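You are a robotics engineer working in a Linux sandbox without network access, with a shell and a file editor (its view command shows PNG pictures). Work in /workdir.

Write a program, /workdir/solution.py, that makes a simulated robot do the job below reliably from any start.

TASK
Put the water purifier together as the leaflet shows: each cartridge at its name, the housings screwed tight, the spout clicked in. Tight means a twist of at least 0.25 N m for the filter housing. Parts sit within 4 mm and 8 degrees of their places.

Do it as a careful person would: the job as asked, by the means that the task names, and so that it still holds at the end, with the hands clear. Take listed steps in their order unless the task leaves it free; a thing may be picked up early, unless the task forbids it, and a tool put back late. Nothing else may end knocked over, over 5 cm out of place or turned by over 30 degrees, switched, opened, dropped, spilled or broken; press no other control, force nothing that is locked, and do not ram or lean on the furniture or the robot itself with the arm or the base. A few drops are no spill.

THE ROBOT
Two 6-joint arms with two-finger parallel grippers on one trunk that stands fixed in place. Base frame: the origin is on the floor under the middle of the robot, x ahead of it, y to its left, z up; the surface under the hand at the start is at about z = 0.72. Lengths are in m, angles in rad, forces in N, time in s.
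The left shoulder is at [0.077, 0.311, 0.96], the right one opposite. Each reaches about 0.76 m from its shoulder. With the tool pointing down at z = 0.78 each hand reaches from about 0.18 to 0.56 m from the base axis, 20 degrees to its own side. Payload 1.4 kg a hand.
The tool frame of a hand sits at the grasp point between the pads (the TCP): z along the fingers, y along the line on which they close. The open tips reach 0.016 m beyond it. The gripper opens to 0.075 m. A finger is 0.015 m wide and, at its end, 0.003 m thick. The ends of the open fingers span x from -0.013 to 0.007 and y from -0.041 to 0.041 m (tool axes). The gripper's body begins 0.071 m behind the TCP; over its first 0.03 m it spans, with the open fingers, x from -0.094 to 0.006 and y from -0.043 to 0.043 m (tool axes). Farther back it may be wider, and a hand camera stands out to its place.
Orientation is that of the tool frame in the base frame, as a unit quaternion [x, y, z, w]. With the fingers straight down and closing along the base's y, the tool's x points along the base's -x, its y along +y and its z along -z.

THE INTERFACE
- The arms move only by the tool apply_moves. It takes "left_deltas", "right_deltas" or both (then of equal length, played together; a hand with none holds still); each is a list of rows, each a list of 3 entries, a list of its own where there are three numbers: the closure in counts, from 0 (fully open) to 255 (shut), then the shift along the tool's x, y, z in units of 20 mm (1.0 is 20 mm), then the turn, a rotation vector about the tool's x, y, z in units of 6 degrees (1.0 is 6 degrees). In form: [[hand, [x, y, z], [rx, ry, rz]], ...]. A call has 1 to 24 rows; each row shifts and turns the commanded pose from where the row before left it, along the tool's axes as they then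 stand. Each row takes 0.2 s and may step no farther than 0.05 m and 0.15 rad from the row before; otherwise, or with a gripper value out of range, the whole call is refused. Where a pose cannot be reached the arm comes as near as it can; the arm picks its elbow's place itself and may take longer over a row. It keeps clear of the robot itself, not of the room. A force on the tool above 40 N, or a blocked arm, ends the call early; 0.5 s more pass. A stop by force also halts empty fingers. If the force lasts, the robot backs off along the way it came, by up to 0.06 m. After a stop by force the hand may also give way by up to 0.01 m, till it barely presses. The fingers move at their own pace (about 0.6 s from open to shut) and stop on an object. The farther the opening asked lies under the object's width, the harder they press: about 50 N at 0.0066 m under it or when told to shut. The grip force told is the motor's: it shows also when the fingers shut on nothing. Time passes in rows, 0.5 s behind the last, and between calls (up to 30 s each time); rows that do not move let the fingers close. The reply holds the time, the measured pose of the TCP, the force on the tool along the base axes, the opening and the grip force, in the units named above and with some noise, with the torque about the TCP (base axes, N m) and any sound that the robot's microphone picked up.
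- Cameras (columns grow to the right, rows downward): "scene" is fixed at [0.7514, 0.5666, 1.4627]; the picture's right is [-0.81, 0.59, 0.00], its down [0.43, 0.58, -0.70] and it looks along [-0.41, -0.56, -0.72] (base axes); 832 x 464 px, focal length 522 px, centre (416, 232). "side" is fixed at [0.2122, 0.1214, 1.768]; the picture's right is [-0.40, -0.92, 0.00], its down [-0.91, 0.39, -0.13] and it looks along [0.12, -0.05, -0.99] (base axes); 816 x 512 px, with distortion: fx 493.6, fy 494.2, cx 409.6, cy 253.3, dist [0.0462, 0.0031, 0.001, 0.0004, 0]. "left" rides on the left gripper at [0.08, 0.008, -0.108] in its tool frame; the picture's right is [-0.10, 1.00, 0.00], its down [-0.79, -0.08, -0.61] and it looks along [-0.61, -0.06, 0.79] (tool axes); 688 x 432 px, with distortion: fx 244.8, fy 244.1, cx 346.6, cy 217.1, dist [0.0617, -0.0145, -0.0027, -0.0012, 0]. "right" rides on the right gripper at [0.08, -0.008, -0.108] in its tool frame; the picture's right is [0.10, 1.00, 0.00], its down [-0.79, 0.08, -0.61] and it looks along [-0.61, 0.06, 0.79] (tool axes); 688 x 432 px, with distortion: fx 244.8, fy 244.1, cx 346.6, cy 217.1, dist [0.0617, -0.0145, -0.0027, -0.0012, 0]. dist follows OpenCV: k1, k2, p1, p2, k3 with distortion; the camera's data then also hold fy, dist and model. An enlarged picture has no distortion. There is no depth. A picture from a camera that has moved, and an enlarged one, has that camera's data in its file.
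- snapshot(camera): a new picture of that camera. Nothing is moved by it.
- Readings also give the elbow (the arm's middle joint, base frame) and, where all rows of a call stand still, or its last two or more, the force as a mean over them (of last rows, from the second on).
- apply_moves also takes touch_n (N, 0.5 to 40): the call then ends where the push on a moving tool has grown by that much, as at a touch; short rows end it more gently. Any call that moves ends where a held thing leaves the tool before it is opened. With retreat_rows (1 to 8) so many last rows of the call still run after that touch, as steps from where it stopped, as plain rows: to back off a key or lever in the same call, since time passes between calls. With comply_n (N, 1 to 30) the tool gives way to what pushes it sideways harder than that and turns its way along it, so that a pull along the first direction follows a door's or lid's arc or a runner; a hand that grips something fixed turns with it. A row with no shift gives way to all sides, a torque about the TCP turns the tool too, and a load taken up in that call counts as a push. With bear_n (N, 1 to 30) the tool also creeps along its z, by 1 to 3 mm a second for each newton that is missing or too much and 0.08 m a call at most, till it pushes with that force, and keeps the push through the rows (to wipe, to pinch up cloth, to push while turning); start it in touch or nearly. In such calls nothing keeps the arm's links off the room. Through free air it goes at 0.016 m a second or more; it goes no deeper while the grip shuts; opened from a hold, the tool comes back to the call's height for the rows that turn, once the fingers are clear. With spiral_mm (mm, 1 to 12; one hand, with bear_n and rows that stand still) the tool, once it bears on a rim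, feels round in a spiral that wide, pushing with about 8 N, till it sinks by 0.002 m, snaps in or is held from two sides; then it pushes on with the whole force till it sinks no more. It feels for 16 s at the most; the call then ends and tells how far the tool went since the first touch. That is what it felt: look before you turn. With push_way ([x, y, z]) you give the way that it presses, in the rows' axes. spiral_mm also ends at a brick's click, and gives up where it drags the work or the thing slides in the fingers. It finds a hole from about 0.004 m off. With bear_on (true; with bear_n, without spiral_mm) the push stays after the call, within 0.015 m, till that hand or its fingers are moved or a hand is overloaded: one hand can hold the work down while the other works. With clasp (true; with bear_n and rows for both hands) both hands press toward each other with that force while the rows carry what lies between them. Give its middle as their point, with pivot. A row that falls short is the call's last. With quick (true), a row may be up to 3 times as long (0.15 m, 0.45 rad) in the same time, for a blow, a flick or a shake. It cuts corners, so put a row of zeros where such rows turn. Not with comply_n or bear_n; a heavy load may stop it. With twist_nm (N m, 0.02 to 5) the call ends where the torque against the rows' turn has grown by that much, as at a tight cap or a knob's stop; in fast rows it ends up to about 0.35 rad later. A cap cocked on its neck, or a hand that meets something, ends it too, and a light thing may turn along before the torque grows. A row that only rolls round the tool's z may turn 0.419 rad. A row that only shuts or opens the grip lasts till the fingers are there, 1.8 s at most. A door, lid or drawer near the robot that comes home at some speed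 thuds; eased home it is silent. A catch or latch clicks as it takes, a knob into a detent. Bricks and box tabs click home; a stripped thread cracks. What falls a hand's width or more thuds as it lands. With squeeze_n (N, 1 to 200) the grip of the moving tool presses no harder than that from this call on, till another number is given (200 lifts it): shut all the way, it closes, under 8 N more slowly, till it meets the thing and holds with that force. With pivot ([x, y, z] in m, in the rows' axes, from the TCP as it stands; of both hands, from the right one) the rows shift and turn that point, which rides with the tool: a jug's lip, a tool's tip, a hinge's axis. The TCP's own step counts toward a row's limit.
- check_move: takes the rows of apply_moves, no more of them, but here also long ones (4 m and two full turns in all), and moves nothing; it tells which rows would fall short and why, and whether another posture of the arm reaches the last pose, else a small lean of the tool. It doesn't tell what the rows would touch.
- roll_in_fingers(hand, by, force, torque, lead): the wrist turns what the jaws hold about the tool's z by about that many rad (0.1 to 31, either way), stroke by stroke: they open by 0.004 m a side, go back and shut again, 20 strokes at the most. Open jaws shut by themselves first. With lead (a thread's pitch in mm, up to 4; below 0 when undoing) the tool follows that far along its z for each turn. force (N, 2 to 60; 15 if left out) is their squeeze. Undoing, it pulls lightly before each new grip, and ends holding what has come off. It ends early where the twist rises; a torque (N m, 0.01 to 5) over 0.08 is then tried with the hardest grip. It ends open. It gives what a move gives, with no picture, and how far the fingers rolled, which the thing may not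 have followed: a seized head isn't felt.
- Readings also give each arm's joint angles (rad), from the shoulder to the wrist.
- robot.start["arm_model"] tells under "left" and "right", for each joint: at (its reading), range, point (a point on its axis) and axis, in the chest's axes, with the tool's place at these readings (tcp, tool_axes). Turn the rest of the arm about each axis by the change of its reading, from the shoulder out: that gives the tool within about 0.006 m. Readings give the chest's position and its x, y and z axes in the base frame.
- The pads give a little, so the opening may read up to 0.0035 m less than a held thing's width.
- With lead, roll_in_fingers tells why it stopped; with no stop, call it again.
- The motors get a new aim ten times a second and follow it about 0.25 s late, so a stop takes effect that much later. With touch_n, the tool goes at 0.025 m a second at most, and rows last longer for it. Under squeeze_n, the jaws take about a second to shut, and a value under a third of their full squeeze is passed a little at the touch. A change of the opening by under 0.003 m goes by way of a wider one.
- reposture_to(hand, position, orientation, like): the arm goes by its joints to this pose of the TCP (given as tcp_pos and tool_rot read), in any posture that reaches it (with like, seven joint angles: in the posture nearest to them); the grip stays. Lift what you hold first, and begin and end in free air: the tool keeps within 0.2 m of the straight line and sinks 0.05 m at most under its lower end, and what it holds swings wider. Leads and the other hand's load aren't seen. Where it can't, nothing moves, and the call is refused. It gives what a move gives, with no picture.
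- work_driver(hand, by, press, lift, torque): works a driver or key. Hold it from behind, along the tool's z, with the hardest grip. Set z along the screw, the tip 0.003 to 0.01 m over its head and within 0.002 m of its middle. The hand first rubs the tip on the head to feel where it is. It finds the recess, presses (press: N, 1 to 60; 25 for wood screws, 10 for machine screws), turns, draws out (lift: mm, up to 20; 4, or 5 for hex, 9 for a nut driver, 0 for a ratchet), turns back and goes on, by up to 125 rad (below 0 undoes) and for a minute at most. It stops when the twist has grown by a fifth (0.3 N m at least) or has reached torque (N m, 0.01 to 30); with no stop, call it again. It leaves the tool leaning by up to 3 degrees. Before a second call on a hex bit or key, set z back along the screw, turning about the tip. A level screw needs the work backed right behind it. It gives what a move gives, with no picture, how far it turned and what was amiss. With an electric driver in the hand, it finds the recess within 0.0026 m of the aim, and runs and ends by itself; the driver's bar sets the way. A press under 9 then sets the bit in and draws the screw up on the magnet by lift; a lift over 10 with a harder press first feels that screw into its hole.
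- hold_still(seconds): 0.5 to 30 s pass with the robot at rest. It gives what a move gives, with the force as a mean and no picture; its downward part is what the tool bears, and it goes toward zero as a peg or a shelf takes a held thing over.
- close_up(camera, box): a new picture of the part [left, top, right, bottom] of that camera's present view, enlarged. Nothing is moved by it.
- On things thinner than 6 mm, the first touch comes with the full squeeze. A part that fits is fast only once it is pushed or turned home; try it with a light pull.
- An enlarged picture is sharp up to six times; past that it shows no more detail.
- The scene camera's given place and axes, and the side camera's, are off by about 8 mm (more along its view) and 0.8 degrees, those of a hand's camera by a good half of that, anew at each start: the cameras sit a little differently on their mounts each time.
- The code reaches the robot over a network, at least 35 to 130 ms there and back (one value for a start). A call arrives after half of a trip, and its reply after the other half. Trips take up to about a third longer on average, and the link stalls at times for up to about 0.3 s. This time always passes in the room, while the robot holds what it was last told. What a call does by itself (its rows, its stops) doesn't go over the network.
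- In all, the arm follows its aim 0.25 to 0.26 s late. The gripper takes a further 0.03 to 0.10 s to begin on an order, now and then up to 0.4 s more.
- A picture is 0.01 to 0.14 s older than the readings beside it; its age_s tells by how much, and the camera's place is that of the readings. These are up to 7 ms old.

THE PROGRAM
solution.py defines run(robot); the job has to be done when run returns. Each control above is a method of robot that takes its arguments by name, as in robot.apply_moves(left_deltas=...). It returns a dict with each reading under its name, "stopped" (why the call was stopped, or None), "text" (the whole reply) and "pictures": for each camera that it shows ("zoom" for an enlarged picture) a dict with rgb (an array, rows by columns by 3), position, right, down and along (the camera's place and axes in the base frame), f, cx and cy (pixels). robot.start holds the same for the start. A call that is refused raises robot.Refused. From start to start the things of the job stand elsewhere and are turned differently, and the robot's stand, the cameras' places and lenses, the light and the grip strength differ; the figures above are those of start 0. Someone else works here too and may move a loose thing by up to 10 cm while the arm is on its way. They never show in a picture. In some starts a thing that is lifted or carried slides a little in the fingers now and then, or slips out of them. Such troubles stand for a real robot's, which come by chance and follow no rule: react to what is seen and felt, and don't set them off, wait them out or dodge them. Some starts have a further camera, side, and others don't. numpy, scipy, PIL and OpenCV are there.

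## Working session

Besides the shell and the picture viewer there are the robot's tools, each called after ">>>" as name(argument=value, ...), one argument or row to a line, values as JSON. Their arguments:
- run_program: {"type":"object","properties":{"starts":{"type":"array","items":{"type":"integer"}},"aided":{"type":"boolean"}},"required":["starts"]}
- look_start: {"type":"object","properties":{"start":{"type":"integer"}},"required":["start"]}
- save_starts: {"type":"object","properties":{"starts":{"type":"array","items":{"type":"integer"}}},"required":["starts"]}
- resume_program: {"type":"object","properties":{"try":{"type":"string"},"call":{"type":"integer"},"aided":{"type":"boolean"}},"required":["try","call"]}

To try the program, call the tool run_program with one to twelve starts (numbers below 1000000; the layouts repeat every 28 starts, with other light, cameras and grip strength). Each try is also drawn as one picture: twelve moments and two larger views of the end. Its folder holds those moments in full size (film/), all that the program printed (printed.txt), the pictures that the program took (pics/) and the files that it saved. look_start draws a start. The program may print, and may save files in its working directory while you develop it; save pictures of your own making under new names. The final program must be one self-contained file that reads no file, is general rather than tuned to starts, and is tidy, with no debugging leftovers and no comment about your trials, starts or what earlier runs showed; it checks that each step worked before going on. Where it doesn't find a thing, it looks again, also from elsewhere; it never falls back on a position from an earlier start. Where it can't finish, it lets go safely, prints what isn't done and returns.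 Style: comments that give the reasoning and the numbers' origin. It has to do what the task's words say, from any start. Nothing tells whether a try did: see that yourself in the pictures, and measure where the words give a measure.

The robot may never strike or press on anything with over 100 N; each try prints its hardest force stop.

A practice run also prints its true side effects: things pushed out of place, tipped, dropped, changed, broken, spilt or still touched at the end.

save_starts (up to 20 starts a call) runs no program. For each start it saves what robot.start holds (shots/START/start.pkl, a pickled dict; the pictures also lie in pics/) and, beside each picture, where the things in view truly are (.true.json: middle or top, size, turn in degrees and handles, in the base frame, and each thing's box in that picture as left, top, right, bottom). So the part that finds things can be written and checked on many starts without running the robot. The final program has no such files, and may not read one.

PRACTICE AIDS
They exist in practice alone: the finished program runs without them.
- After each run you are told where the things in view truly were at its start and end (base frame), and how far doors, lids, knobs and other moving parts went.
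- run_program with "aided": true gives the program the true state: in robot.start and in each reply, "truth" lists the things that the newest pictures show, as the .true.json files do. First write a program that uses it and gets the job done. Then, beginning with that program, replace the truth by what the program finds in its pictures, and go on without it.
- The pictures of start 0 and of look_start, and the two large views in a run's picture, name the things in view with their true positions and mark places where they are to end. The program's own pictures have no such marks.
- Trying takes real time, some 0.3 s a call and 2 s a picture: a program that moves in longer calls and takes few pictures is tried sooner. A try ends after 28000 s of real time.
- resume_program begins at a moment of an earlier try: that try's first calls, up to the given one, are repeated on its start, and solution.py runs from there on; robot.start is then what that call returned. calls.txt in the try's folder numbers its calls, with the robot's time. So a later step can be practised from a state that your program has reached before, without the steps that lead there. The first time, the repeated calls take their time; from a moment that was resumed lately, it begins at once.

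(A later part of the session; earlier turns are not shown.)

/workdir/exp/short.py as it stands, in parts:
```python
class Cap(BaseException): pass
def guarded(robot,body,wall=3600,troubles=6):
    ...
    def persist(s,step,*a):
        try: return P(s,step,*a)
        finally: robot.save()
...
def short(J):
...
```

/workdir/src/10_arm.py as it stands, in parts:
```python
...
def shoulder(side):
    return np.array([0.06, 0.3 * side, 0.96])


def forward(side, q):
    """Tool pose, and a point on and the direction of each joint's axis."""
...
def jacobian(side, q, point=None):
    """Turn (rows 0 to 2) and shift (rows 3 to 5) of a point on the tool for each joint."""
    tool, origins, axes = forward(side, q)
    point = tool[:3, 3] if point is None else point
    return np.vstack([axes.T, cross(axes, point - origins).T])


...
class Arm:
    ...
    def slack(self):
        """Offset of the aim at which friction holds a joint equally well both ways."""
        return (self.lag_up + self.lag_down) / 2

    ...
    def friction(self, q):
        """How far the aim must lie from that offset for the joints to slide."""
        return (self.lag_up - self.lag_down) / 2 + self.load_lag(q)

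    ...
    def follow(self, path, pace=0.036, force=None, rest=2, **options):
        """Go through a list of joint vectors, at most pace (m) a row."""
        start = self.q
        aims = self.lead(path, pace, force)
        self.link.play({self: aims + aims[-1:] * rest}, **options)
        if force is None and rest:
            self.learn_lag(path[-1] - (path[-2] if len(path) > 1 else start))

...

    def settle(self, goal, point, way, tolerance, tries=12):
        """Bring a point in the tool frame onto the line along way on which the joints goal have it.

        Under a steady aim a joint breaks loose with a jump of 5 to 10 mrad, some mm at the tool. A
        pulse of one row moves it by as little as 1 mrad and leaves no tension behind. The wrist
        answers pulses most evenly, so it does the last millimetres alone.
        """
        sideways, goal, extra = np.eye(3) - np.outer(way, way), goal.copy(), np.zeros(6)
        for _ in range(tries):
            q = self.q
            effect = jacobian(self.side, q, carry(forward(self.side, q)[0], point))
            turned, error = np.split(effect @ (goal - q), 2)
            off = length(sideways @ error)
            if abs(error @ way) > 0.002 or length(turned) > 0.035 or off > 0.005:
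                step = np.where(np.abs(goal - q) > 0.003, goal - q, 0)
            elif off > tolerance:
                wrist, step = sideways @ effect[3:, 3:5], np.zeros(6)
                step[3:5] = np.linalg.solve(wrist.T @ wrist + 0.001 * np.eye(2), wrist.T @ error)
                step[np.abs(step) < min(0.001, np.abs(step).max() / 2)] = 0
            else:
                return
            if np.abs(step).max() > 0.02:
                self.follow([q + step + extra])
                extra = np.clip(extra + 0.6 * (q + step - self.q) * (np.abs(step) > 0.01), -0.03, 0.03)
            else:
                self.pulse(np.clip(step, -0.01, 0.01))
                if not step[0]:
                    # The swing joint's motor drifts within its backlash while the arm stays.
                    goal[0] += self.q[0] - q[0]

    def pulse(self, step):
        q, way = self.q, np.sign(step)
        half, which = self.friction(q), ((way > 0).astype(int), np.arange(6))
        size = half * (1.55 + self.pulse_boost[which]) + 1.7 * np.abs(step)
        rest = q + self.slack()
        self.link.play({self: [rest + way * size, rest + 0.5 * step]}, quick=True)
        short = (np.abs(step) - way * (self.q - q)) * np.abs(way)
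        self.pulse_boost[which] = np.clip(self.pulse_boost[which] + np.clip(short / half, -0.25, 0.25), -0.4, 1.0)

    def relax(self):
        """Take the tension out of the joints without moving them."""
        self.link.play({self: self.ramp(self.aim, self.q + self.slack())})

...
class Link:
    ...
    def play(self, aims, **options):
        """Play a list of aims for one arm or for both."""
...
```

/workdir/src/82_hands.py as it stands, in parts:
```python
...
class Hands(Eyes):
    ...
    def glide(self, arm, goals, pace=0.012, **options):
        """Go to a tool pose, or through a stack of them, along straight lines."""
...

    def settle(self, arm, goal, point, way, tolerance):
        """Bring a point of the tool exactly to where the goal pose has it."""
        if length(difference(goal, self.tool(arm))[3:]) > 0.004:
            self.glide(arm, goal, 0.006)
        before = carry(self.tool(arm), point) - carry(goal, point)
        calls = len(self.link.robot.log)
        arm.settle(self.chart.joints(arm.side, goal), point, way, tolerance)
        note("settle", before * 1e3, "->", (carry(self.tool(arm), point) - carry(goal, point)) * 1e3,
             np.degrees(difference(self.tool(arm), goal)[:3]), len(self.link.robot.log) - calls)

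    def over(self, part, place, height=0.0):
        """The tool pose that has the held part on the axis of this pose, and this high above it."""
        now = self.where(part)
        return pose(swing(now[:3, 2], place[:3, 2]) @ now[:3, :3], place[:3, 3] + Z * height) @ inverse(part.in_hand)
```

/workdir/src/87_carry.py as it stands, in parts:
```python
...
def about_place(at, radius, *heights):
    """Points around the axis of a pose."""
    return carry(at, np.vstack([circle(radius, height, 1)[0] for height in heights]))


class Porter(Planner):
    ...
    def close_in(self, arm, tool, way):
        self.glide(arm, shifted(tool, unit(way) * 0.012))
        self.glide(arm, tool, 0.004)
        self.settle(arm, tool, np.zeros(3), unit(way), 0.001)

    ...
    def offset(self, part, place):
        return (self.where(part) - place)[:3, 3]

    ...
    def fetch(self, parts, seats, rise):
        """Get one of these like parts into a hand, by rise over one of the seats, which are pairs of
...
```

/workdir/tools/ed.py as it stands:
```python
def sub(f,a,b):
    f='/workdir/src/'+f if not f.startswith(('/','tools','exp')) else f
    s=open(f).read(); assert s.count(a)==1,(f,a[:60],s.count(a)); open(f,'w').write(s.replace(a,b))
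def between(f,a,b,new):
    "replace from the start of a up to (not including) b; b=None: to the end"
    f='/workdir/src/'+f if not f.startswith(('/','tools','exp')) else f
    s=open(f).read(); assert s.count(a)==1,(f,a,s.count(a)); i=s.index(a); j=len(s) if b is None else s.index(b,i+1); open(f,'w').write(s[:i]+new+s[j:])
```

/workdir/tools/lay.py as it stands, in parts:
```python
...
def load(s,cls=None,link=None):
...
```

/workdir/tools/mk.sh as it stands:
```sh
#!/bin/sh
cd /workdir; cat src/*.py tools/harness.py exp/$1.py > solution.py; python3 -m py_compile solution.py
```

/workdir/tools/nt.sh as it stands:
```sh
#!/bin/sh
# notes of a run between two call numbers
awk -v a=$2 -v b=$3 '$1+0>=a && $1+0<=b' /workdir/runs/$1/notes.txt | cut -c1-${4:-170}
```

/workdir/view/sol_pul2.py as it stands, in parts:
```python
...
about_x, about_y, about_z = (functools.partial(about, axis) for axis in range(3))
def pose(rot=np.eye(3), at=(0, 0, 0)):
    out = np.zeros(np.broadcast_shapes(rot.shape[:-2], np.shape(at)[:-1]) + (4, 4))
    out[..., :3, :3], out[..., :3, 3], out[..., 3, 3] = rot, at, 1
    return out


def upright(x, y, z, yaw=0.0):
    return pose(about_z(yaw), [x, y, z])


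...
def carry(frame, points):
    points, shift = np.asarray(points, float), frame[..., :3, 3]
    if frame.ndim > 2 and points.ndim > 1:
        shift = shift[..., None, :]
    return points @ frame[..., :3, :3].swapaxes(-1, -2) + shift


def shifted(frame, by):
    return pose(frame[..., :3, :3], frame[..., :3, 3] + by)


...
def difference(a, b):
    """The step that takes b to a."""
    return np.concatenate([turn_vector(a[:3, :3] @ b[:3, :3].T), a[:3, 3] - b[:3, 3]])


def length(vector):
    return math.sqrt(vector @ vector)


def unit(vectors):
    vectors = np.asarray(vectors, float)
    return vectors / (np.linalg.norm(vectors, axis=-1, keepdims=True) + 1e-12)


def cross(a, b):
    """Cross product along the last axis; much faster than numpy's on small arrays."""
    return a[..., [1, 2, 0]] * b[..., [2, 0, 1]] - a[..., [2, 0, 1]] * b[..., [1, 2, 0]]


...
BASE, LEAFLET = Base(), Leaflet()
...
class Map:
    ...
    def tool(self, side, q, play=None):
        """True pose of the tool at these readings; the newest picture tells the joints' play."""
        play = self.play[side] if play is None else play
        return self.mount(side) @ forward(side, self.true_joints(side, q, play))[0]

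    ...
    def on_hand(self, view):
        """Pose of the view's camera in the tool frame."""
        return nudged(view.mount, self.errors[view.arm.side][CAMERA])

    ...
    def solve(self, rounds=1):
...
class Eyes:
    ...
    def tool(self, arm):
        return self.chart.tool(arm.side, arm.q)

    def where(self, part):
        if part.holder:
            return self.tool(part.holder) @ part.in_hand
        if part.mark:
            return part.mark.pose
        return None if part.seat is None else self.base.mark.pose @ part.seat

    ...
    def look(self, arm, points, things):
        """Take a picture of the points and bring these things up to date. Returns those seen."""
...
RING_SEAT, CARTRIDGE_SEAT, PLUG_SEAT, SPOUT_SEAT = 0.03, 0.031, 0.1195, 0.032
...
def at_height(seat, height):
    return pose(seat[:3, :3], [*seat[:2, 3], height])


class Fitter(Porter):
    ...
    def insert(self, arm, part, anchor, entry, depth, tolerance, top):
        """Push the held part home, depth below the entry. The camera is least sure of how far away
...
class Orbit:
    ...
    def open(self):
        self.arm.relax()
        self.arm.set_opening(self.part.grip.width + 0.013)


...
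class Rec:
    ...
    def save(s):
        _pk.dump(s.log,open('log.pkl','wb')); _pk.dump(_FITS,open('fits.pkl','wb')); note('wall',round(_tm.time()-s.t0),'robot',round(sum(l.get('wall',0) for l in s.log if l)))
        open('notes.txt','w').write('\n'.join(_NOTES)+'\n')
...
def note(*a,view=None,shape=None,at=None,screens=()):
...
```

```bash
cd /workdir; for r in runs/026_start* runs/028_start*; do echo -n "$r: "; grep -E "PUSH (sed|carb|min|end|spout)[a-z ]* 0.008 " $r/notes.txt | sed -E 's/^[0-9]+ PUSH ([a-z]{3})[a-z ]* 0.008 \[ *([^]]*)\].*/\1 \2/' | awk '{printf "%s:%.0f ",$1,$4}'; echo; done; cat src/40_map.py | sed -n 1,166p
```

```text
runs/026_start0: min:-9 car:-8 sed:-7 end:-10 
runs/026_start11: sed:-8 car:-6 min:-9 end:-2 end:-11 
runs/026_start5: sed:-7 car:-12 min:-8 end:-8 end:-6 end:-8 
runs/026_start6: min:-9 car:-13 sed:-9 end:-7 end:-9 end:-7 
runs/028_start0: spo:-2 spo:-11 spo:-3 spo:-5 spo:-3 spo:-4 spo:-3 spo:-2 spo:-4 spo:-8 spo:-8 spo:-7 spo:-7 spo:-8 spo:-5 
runs/028_start1: min:-10 spo:-2 spo:-8 
runs/028_start10: min:-13 spo:-10 
runs/028_start12: sed:-9 spo:-11 
runs/028_start2: car:-8 
runs/028_start3: min:-9 
runs/028_start4: min:-8 
runs/028_start5: spo:-1 spo:-2 spo:-1 spo:-0 spo:-1 spo:-1 spo:-11 
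runs/028_start7: min:-9 
runs/028_start8: spo:-4 spo:-5 spo:-4 spo:-5 spo:-4 spo:-6 
# ---------------------------------------------------------------- self-calibration
# The hands truly lie some degrees from where the motors say. That is explained to about 0.7 mm by
# these unknowns of each arm, which are fitted together with the poses of all that is seen.

OFFSETS, SAG, MOUNT, CAMERA = slice(0, 6), slice(6, 12), slice(12, 18), slice(18, 24)
ERROR_SPREAD = np.array([0.04] * 6                              # zero points of the joints
                        + [1e-6, 0.003, 0.003, 0.01, 0.01, 1e-6]  # sag of the gears, rad per N m
                        + [0.01] * 3 + [0.007] * 3               # pose of the shoulder
                        + [0.006] * 3 + [0.005] * 3)             # pose of the camera on the hand
# What is left differs from picture to picture: play in the joints (rad).
PLAY = np.array([0.0015, 0.0015, 0.0015, 0.002, 0.002, 0.002])


def lever_effect(lever):
    """How a step about one point (turn, shift) shows as a step about a point that far from it."""
    effect = np.eye(6)
    effect[3:, :3] = cross(lever, np.eye(3))
    return effect


def both(rot):
    return np.kron(np.eye(2), rot)


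class Landmark:
    """A thing for as long as it stays put. spread: of its first guess, turn and shift in the room."""

    def __init__(self, guess, spread):
        self.pose, self.guess, self.root = guess, guess, np.linalg.cholesky(np.linalg.inv(spread)).T
        self.spread = spread


class Map:
    """Errors of the arms and poses of the things, by least squares over all sightings."""

    def __init__(self):
        self.errors = {side: np.zeros(24) for side in SIDE.values()}
        self.spread = {side: np.diag(ERROR_SPREAD ** 2) for side in SIDE.values()}
        self.play = {side: np.zeros(6) for side in SIDE.values()}
        self.views, self.fingers, self.cameras = [], {}, {}

    def mount(self, side):
        step = self.errors[side][MOUNT]
        return nudged(pose(at=shoulder(side)), step) @ pose(at=-shoulder(side))

    def true_joints(self, side, q, play):
        errors = self.errors[side]
        return q + errors[OFFSETS] + errors[SAG] * gravity_torque(side, q) + play

    def tool(self, side, q, play=None):
        """True pose of the tool at these readings; the newest picture tells the joints' play."""
        play = self.play[side] if play is None else play
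        return self.mount(side) @ forward(side, self.true_joints(side, q, play))[0]

    def joints(self, side, tool):
        """The readings at which the tool truly has this pose."""
        true = backward(side, inverse(self.mount(side)) @ tool)
        rough = true - self.errors[side][OFFSETS]
        return rough + true - self.true_joints(side, rough, self.play[side])

    def on_hand(self, view):
        """Pose of the view's camera in the tool frame."""
        return nudged(view.mount, self.errors[view.arm.side][CAMERA])

    def camera(self, view):
        if view not in self.cameras:
            self.cameras[view] = self.tool(view.arm.side, view.q, view.play) @ self.on_hand(view)
        return self.cameras[view]

    def camera_effect(self, view, play):
        """The camera's pose, and its step (about its own place) for each error and for play."""
        side = view.arm.side
        mount, on_hand = self.mount(side), self.on_hand(view)
        true = self.true_joints(side, view.q, play)
        tool = forward(side, true)[0]
        camera = mount @ tool @ on_hand
        joints = both(mount[:3, :3]) @ jacobian(side, true, (tool @ on_hand)[:3, 3])
        effect = np.hstack([joints, joints * gravity_torque(side, view.q),
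                            lever_effect(camera[:3, 3] - carry(mount, shoulder(side))), both((mount @ tool)[:3, :3])])
        return camera, effect, joints * PLAY

    def expect(self, view, at, spread):
        """Pose and covariance in the view's camera frame of what has this pose in the room."""
        camera, effect, play = self.camera_effect(view, view.play)
        own = play @ play.T
        if not view.sightings:
            own = own + effect @ self.spread[view.arm.side] @ effect.T
        lever, into = lever_effect(at[:3, 3] - camera[:3, 3]), both(camera[:3, :3].T)
        return inverse(camera) @ at, into @ (lever @ own @ lever.T + spread) @ into.T

    def add(self, view, landmark, sighting):
        if view not in self.views:
            self.views.append(view)
        view.sightings.append((landmark, sighting))

    def equations(self, view, columns, width):
        """Misfits of a view's sightings, their slopes, and the slopes for the view's own play."""
        camera, effect, play = self.camera_effect(view, view.play)
        back, into, first = inverse(camera), both(camera[:3, :3].T), columns[view.arm.side]
        blocks = []
        for landmark, sighting in view.sightings:
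            misfit = sighting.misfit(back @ landmark.pose)
            direct = sighting.root @ into
            moved = -direct @ lever_effect(landmark.pose[:3, 3] - camera[:3, 3])
            slopes = np.zeros((6, width))
            slopes[:, first:first + 24] = moved @ effect
            slopes[:, columns[landmark]:columns[landmark] + 6] = direct
            blocks.append(np.column_stack([misfit - moved @ play @ (view.play / PLAY), moved @ play, slopes]))
        block = np.vstack(blocks)
        return block[:, 0], block[:, 1:7], block[:, 7:]

    def solve(self, rounds=1):
        landmarks = list(dict.fromkeys(mark for view in self.views for mark, _ in view.sightings))
        columns = {1: 0, -1: 24, **{mark: 48 + 6 * k for k, mark in enumerate(landmarks)}}
        width = 48 + 6 * len(landmarks)
        for _ in range(rounds):
            known, pull = np.zeros((width, width)), np.zeros(width)
            priors = [(columns[side], np.diag(1 / ERROR_SPREAD), errors / ERROR_SPREAD)
                      for side, errors in self.errors.items()]
            priors += [(columns[mark], mark.root, mark.root @ difference(mark.pose, mark.guess)) for mark in landmarks]
            for side, (view, sighting) in self.fingers.items():
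                on_hand = self.on_hand(view)
                slopes = -sighting.root @ both(on_hand[:3, :3].T) @ lever_effect(-on_hand[:3, 3])
                priors.append((columns[side] + CAMERA.start, slopes, sighting.misfit(inverse(on_hand))))
            for first, slopes, misfit in priors:
                span = slice(first, first + slopes.shape[1])
                known[span, span] += slopes.T @ slopes
                pull[span] += slopes.T @ misfit
            blocks = []
            for view in self.views:
                misfit, play, slopes = self.equations(view, columns, width)
                used = np.flatnonzero(slopes.any(0))
                blocks.append((misfit, play, slopes[:, used], used, np.ones(len(misfit))))
            # Reweighting keeps a false fit, or a thing that was moved meanwhile, from bending the rest.
            for _ in range(3):
                total, push, gains = known.copy(), pull.copy(), []
                for misfit, play, slopes, used, weights in blocks:
                    gain = np.linalg.solve(play.T * weights @ play + np.eye(6), play.T * weights)
                    firm = np.diag(weights) - (weights[:, None] * play) @ gain
                    total[np.ix_(used, used)] += slopes.T @ firm @ slopes
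                    push[used] += slopes.T @ firm @ misfit
                    gains.append(gain)
                step = -np.linalg.solve(total, push)
                for view, gain, (misfit, play, slopes, used, weights) in zip(self.views, gains, blocks):
                    left = misfit + slopes @ step[used]
                    slack = -gain @ left
                    view.play = slack * PLAY
                    view.misfits = np.linalg.norm((left + play @ slack).reshape(-1, 6), axis=1)
                    weights[:] = np.repeat(1 / (1 + (view.misfits / 5) ** 2), 6)
            for side in self.errors:
                self.errors[side] += step[columns[side]:columns[side] + 24]
            for mark in landmarks:
                mark.pose = nudged(mark.pose, step[columns[mark]:columns[mark] + 6])
        # Only errors relative to what was seen matter, so hold the best known landmark fixed.
        most = max(landmarks, key=lambda mark: total[columns[mark] + 3, columns[mark] + 3])
        total[np.arange(6) + columns[most], np.arange(6) + columns[most]] *= 100
        spread = np.linalg.inv(total)
        for side in self.errors:
            self.spread[side] = spread[columns[side]:columns[side] + 24, columns[side]:columns[side] + 24]
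        for mark in landmarks:
            mark.spread = spread[columns[mark]:columns[mark] + 6, columns[mark]:columns[mark] + 6]
        for view in self.views:
            self.play[view.arm.side] = view.play
        self.cameras.clear()
```

```bash
cd /workdir; tools/nt.sh 028_start0 118 152 150 | grep -E "turn|TIGHT|STROKE"; echo; tools/nt.sh 028_start5 105 142 150 | grep -E "turn|TIGHT|STROKE"; cat > tools/bm.py <<'E'
import pickle,sys
for run in sys.argv[1:]:
    L=pickle.load(open(f'/workdir/runs/{run}/log.pkl','rb')); last=None; out=[]
    for l in L:
        T=(l or {}).get('res',{}).get('truth') or []
        if isinstance(T,dict): T=[t for v in T.values() for t in v]
        b=[[round(t['centre'][0]*1e3),round(t['centre'][1]*1e3),round(t['yaw'])] for t in T if t['name']=='purifier base'][:1]
        if b and (not last or max(abs(x-y) for x,y in zip(b[0],last))>1): last=b[0]; out.append('%d:%s'%(l['n'],last))
    print(run,' '.join(out))
E
python3 tools/bm.py 028_start{0,1,5,8,10,12} 026_start{0,5,6,11}
```

```text
119 turn 413.1 [ 0.12 -0.14  0.09] [-7.7 -6.9 -0.4] 0.0503
120 turn 366.7 [0.28 0.05 0.09] [-0.1 -0.2 -0.4] 0.0508
121 turn 355.3 [ 0.44 -0.09  0.1 ] [5.  2.8 3. ] 0.0508
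122 turn 344.9 [0.36 0.11 0.21] [7.  4.2 1.5] 0.0508
123 turn 334.1 [ 0.45 -0.15  0.35] [ 1.4 -0.1 -0.2] 0.0508
125 STROKE 1078 True
130 TIGHT? 0.04 -1.671 0.01 [ 0.73 -0.57  0.22] 0.05
131 TIGHT? 0.06 -3.039 0.01 [ 0.58 -0.45  0.22] 0.05
132 TIGHT? 0.08 -2.965 0.01 [ 0.36 -0.17  0.38] 0.05
133 TIGHT? 0.1 -3.962 0.01 [0.14 0.02 0.39] 0.05
134 TIGHT? 0.12 -5.075 0.01 [0.05 0.08 0.37] 0.05
135 TIGHT? 0.14 -7.786 0.01 [ 0.53 -0.59  0.2 ] 0.05
140 turn 468.9 [0.21 0.06 0.52] [-3.8 -4.9  1. ] 0.0503
142 STROKE 1090 True
146 TIGHT? 0.04 -1.496 0 [ 0.51 -0.8   0.25] 0.0496
147 TIGHT? 0.06 -2.386 0 [ 0.05 -0.22  0.4 ] 0.0496

109 turn 223.5 [0.22 0.09 0.08] [-2.4  1.4  1.5] 0.0501
110 turn 176.5 [-0.21 -0.06  0.09] [-2.8  1.3  1.5] 0.0501
111 turn 165.2 [-0.12  0.12  0.16] [ 3.8 -4.6  2. ] 0.0501
112 turn 154.6 [-0.02  0.24  0.27] [ 4.9 -4.4  1.7] 0.0501
113 turn 144.2 [-0.15  0.08  0.4 ] [ 2.6 -3.7  1.6] 0.0501
115 STROKE 1078 True
120 TIGHT? 0.04 -0.2112 0.07 [-0.12 -0.01  0.4 ] 0.0499
121 TIGHT? 0.06 -1.211 0.07 [-0.17 -0.08  0.45] 0.0499
122 TIGHT? 0.08 -2.802 0.07 [-0.46 -0.45  0.43] 0.0499
123 TIGHT? 0.1 -4.208 0.07 [-0.4  -0.56  0.42] 0.0499
124 TIGHT? 0.12 -4.595 0.07 [-0.22 -0.13  0.42] 0.0499
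125 TIGHT? 0.14 -5.6 0.07 [-0.02  0.02  0.39] 0.0499
130 turn 282.9 [-0.05  0.    0.74] [-3.1  0.6  2.3] 0.05
132 STROKE 1090 True
136 TIGHT? 0.04 -0.5437 0.07 [-0.13 -0.32  0.4 ] 0.05
137 TIGHT? 0.06 -0.9271 0.07 [-0.05 -0.27  0.52] 0.05
028_start0 0:[357, -60, 26] 130:[354, -58, 25] 131:[353, -56, 24] 135:[350, -53, 21] 146:[348, -50, 19]
028_start1 0:[313, -122, 1]
028_start5 0:[414, 45, 143]
028_start8 0:[405, 89, -84]
028_start10 0:[379, 83, -34]
028_start12 0:[520, -121, -98]
026_start0 0:[357, -60, 26]
026_start5 0:[414, 45, 143] 974:[412, 45, 143]
026_start6 0:[468, 67, -90]
026_start11 0:[417, -140, -103]
```

```bash
cd /workdir; cp -r src src_bak_028; sed -n 1,122p src/00_head.py | grep -nE "^def |^[A-Z_, ]+ = " ; grep -n -A16 "^def gaps" src/60_room.py; sed -n 1,40p src/60_room.py; grep -nE "peg_top|socket_top|neck_top" src/20_shapes.py | head -4
```

```text
13:X, Y, Z = np.eye(3)
14:TABLE = 0.72
24:def turn(vector):
28:def turn_vector(rot):
36:def about(axis, angle):
49:def pose(rot=np.eye(3), at=(0, 0, 0)):
55:def upright(x, y, z, yaw=0.0):
59:def inverse(frame):
64:def carry(frame, points):
71:def shifted(frame, by):
75:def about_axis(point, frame, angles):
80:def nudged(frame, step):
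85:def difference(a, b):
90:def length(vector):
94:def unit(vectors):
99:def cross(a, b):
104:def heading(vector):
108:def wrapped(angle):
112:def swing(start, end):
118:def hand_axes(yaw, tilt=0.0):
39:def gaps(centres, radii, blocks, most=0.05):
40-    """Distance of each ball from the nearest block, up to most."""
41-    points = centres.reshape(-1, 3)
42-    least = np.full(len(points), most + np.max(radii))
43-    low, high = points.min(0) - least[0], points.max(0) + least[0]
44-    for frame, (half_x, half_y, bottom, top, radius) in blocks:
45-        middle = carry(frame, Z * (bottom + top) / 2)
46-        extent = np.abs(frame[:3, :3]) @ [half_x + radius, half_y + radius, (top - bottom) / 2]
47-        if (middle + extent > low).all() and (middle - extent < high).all():
48-            x, y, z = np.abs((points - middle) @ frame[:3, :3]).T
49-            out = np.hypot(np.maximum(x - half_x, 0), np.maximum(y - half_y, 0)) - radius
50-            over = z - (top - bottom) / 2
51-            apart = np.where((out > 0) & (over > 0), np.hypot(out, over), np.maximum(out, over))
52-            least = np.minimum(least, apart)
53-    return np.minimum(least.reshape(centres.shape[:-1]) - radii, most)
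54-
55-
# ---------------------------------------------------------------- keeping clear
# The arm and what it holds are balls (x, y, z, radius); the room is made of blocks.

# y is how far a finger's outer face lies from its pad.
FINGER_BALLS = np.array([[0.002, 0.003, 0.0115, 0.0042], [-0.002, 0.004, 0.004, 0.008], [-0.005, 0.007, -0.008, 0.011],
                         [-0.006, 0.014, -0.026, 0.012], [-0.025, 0.012, -0.026, 0.012], [-0.008, 0.028, -0.05, 0.016],
                         [-0.035, 0.028, -0.05, 0.016], [-0.066, 0.03, -0.064, 0.022]])
BODY_BALLS = np.array([[x, y * way, z, radius] for way in (-1, 1) for x, y, z, radius in (
    (-0.018, 0.022, -0.09, 0.026), (-0.07, 0.022, -0.09, 0.026), (-0.044, 0.032, -0.112, 0.034))]
    + [[-0.044, 0, -0.166, 0.038], [0.04, 0, -0.125, 0.022], [0.083, 0, -0.113, 0.024]])
WHOLE_HAND = np.array([[-0.02, 0, -0.03, 0.065], [-0.005, 0, -0.11, 0.1]])

# The robot's own platform, column and shoulders, with the margin at which check_move objects.
TRUNK = [block(upright(0, 0, 0), 0.172, 0.42, 0.5, 0.88), block(upright(0, 0, 0), 0.095, 0.14, 0.5, 1.6)] + [
    block(upright(0.06, 0.3 * side, 0), 0, 0, 0.5, 1.025, 0.065) for side in SIDE.values()]


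def hand_balls(opening):
    fingers = FINGER_BALLS.copy()
    fingers[:, 1] += opening / 2 - fingers[:, 3]
    return np.vstack([np.stack([fingers, fingers * [1, -1, 1, 1]], 1).reshape(-1, 4), BODY_BALLS])


def moved_balls(frame, balls):
    return np.column_stack([carry(frame, balls[:, :3]), balls[:, 3]])


def arm_balls(side, q, on_tool, chart=None):
    """Centres and radii of the balls on the tool, then of the forearm, for a stack of joint readings:
    where the chart has them, or else where the motors say."""
    tool, origins, _ = forward(side, q + chart.errors[side][OFFSETS] if chart else q)
    elbow, cuff = origins[..., 2:3, :], origins[..., 3:4, :]
    forearm = cuff + np.linspace(0, 0.8, 5)[:, None] * (elbow - cuff)
    if chart:
        tool, forearm = chart.tool(side, q), carry(chart.mount(side), forearm)
    return np.concatenate([carry(tool, on_tool[:, :3]), forearm], -2), np.append(on_tool[:, 3], [0.04] * 5)


def gaps(centres, radii, blocks, most=0.05):
    """Distance of each ball from the nearest block, up to most."""
238:    neck_radius, neck_bore, neck_chamfer, neck_top, neck_floor = 0.02352, 0.01935, 0.001, 0.044, 0.0311
239:    peg_radius, peg_top = 0.005, 0.05
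240:    socket, socket_radius, socket_bore, socket_top = (0.1219, 0.032), 0.0095, 0.00607, 0.0499
249:        posts = [(centre, self.neck_radius, self.neck_top) for centre in self.necks]
```

```bash
cd /workdir; python3 - <<'E'
import sys; sys.path.insert(0,'tools')
from ed import *
between('10_arm.py','    def settle(self, goal','    def pulse(self','''    def settle(self, goal, point, way, tolerance, tries):
        """Bring a point in the tool frame onto the line along way on which the joints goal have it.

        Under a steady aim a joint breaks loose with a jump of 5 to 10 mrad, some mm at the tool. A
        pulse of one row moves it by as little as 1 mrad and leaves no tension behind. The wrist
        answers pulses most evenly and the elbow least, so as few joints as will do are moved.
        """
        along, goal, extra = np.outer(way, way), goal.copy(), np.zeros(6)
        for _ in range(tries):
            q = self.q
            effect = jacobian(self.side, q, carry(forward(self.side, q)[0], point))

            def near(step):
                turned, error = np.split(effect @ (goal - q - step), 2)
                return length(turned) < 0.035 and abs(error @ way) < 0.002 and length(error - along @ error) < tolerance

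            if near(0):
                return
            steps = []
            for joints, wanted in (([3, 4], np.eye(3) - along), ([1, 3, 4], np.eye(3))):
                levers, step = wanted @ effect[3:, joints], np.zeros(6)
                step[joints] = np.linalg.solve(levers.T @ levers + 0.001 * np.eye(len(joints)), levers.T @ effect[3:] @ (goal - q))
                steps.append(step)
            step = next(filter(near, steps), np.where(np.abs(goal - q) > 0.003, goal - q, 0))
            step[np.abs(step) < min(0.001, np.abs(step).max() / 2)] = 0
            if np.abs(step).max() > 0.02:
                self.follow([q + step + extra * (step != 0)])
                extra = np.clip(extra + 0.6 * (q + step - self.q) * (np.abs(step) > 0.01), -0.02, 0.02)
            else:
                self.pulse(np.clip(step, -0.01, 0.01))
                if not step[0]:
                    # The swing joint's motor drifts within its backlash while the arm stays.
                    goal[0] += self.q[0] - q[0]

    def fall(self, point):
        """The way that a point in the tool frame goes for each rad that the shoulder alone sinks."""
        return jacobian(self.side, self.q, carry(forward(self.side, self.q)[0], point))[3:, 1]

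    def dip(self, angle):
        """Let the shoulder alone sink."""
        q = self.q
        rest, push = q + self.slack(), np.eye(6)[1] * self.friction(q)
        self.link.play({self: [rest + push + np.eye(6)[1] * angle * share for share in (0.3, 0.6, 0.8, 1, 1, 1)]})

''')
between('82_hands.py','    def settle(self, arm','    def over(self','''    def settle(self, arm, goal, point, way, tolerance, tries=12):
        """Bring a point of the tool exactly to where the goal pose has it."""
        step = difference(goal, self.tool(arm))
        if length(carry(goal, point) - carry(self.tool(arm), point)) > 0.008 or length(step[:3]) > 0.05:
            self.glide(arm, goal, 0.006)
        before = carry(self.tool(arm), point) - carry(goal, point)
        calls = len(self.link.robot.log)
        arm.settle(self.chart.joints(arm.side, goal), point, way, tolerance, tries)
        note("settle", before * 1e3, "->", (carry(self.tool(arm), point) - carry(goal, point)) * 1e3,
             np.degrees(difference(self.tool(arm), goal)[:3]), len(self.link.robot.log) - calls)

''')
sub('87_carry.py','''        self.settle(arm, tool, np.zeros(3), unit(way), 0.001)''','''        # Few tries: the hand may be touching something, and the fingers make up for what is left.
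        self.settle(arm, tool, np.zeros(3), unit(way), 0.001, 5)''')
E
cat > exp/peck.py <<'E'
exec(open('/workdir/exp/short.py').read().split('def short')[0]) if 0 else None
E
python3 - <<'E'
g=open('/workdir/exp/short.py').read().split('def short')[0]
open('/workdir/exp/guard.txt','w').write(g)
open('/workdir/exp/peck.py','w').write(g+'''
def align2(self, arm, part, anchor, entry, height, tolerance, top, dip):
    for _ in range(6):
        place = self.where(anchor) @ entry
        way = arm.fall(part.in_hand[:3, 3]) if dip else -Z
        way = way / -way[2]
        self.settle(arm, self.over(part, shifted(place, -way * height)), part.in_hand[:3, 3], unit(way), 0.7 * tolerance)
        seen = self.look(arm, about_place(place, 0.034, -0.005, height + top), [part, anchor])
        off = self.offset(part, self.where(anchor) @ entry); off[:2] += way[:2] * off[2]
        note("ALIGN", part.name, off * 1e3, np.degrees(self.where(part)[:2, 2]), len(seen))
        if length(off[:2]) < tolerance and abs(off[2] - height) < 0.0022:
            break
    return way, off
def cycle(self, arm, part, entry, mode):
    aside = np.zeros(3); anchor=self.base; n0=len(self.link.robot.log)
    for k in range(4):
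        height = 0.014 if mode==3 else 0.003
        way, off = align2(self, arm, part, anchor, shifted(entry, aside @ self.where(anchor)[:3,:3]), height, 0.0006, 0.1, mode==1)
        rim = shifted(self.where(anchor) @ entry, aside)
        if mode==1:
            arm.dip((off[2]+0.004) / -arm.fall(part.in_hand[:3, 3])[2]); note('DIP', self.offset(part, rim)*1e3)
        got = self.push(arm, part, at_height(self.where(part), rim[2,3]), 0.012) if mode!=3 else None
        if mode==3:
            self.glide(arm, shifted(self.tool(arm), -Z*(off[2]+0.012)), 0.006); got=-self.offset(part, rim)[2]; note('PUSH3', self.offset(part, rim)*1e3)
        arm.relax()
        self.look(arm, about_place(rim, 0.034, -0.005, 0.1), [part, anchor])
        miss = self.offset(part, self.where(anchor) @ entry)
        sight = self.where(part)[:3,3] - (self.tool(arm) @ self.chart.on_hand(self.lenses[arm]))[:3,3]
        true = miss - sight * miss[2] / sight[2]
        radial = unit((self.where(part)[:3,3]-shoulder(arm.side))*[1,1,0]); R=np.array([radial,cross(Z,radial),Z])
        note('RESULT', mode, k, got > 0.0075, 'got', got*1e3, 'seen', R@miss*1e3, 'true', R@true*1e3, 'aligned', R@off*1e3, 'aside', R@aside*1e3, 'sight', R@sight/-sight[2], 'calls', len(self.link.robot.log)-n0)
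        if got > 0.0075:
            self.push(arm, part, at_height(self.where(part), rim[2,3]), -0.03); return
        aside = aside - true / (1.2 + 0.4 * k) - way * 0.7 * (miss[2] - aside[2])
        self.push(arm, part, at_height(self.where(part), rim[2,3]), -height-0.001)
    self.push(arm, part, at_height(self.where(part), rim[2,3]), -0.03)
def peck(J):
    J.persist(J.survey); seat=upright(*BASE.socket,SPOUT_SEAT)
    seats = [(abs(yaw), seat @ pose(about_z(yaw))) for yaw in np.radians(np.arange(-180, 180, 15))]
    arm, part = J.fetch([J.spout], seats, 0.04); note('Q',arm.q)
    for k in range(30):
        cycle(J, arm, part, at_height(seat, BASE.socket_top), (1,0,3)[k%3]); J.link.robot.save()
def run(robot): guarded(robot,peck,1300,3)
''')
E
tools/mk.sh peck
```

```text
(no output)
```

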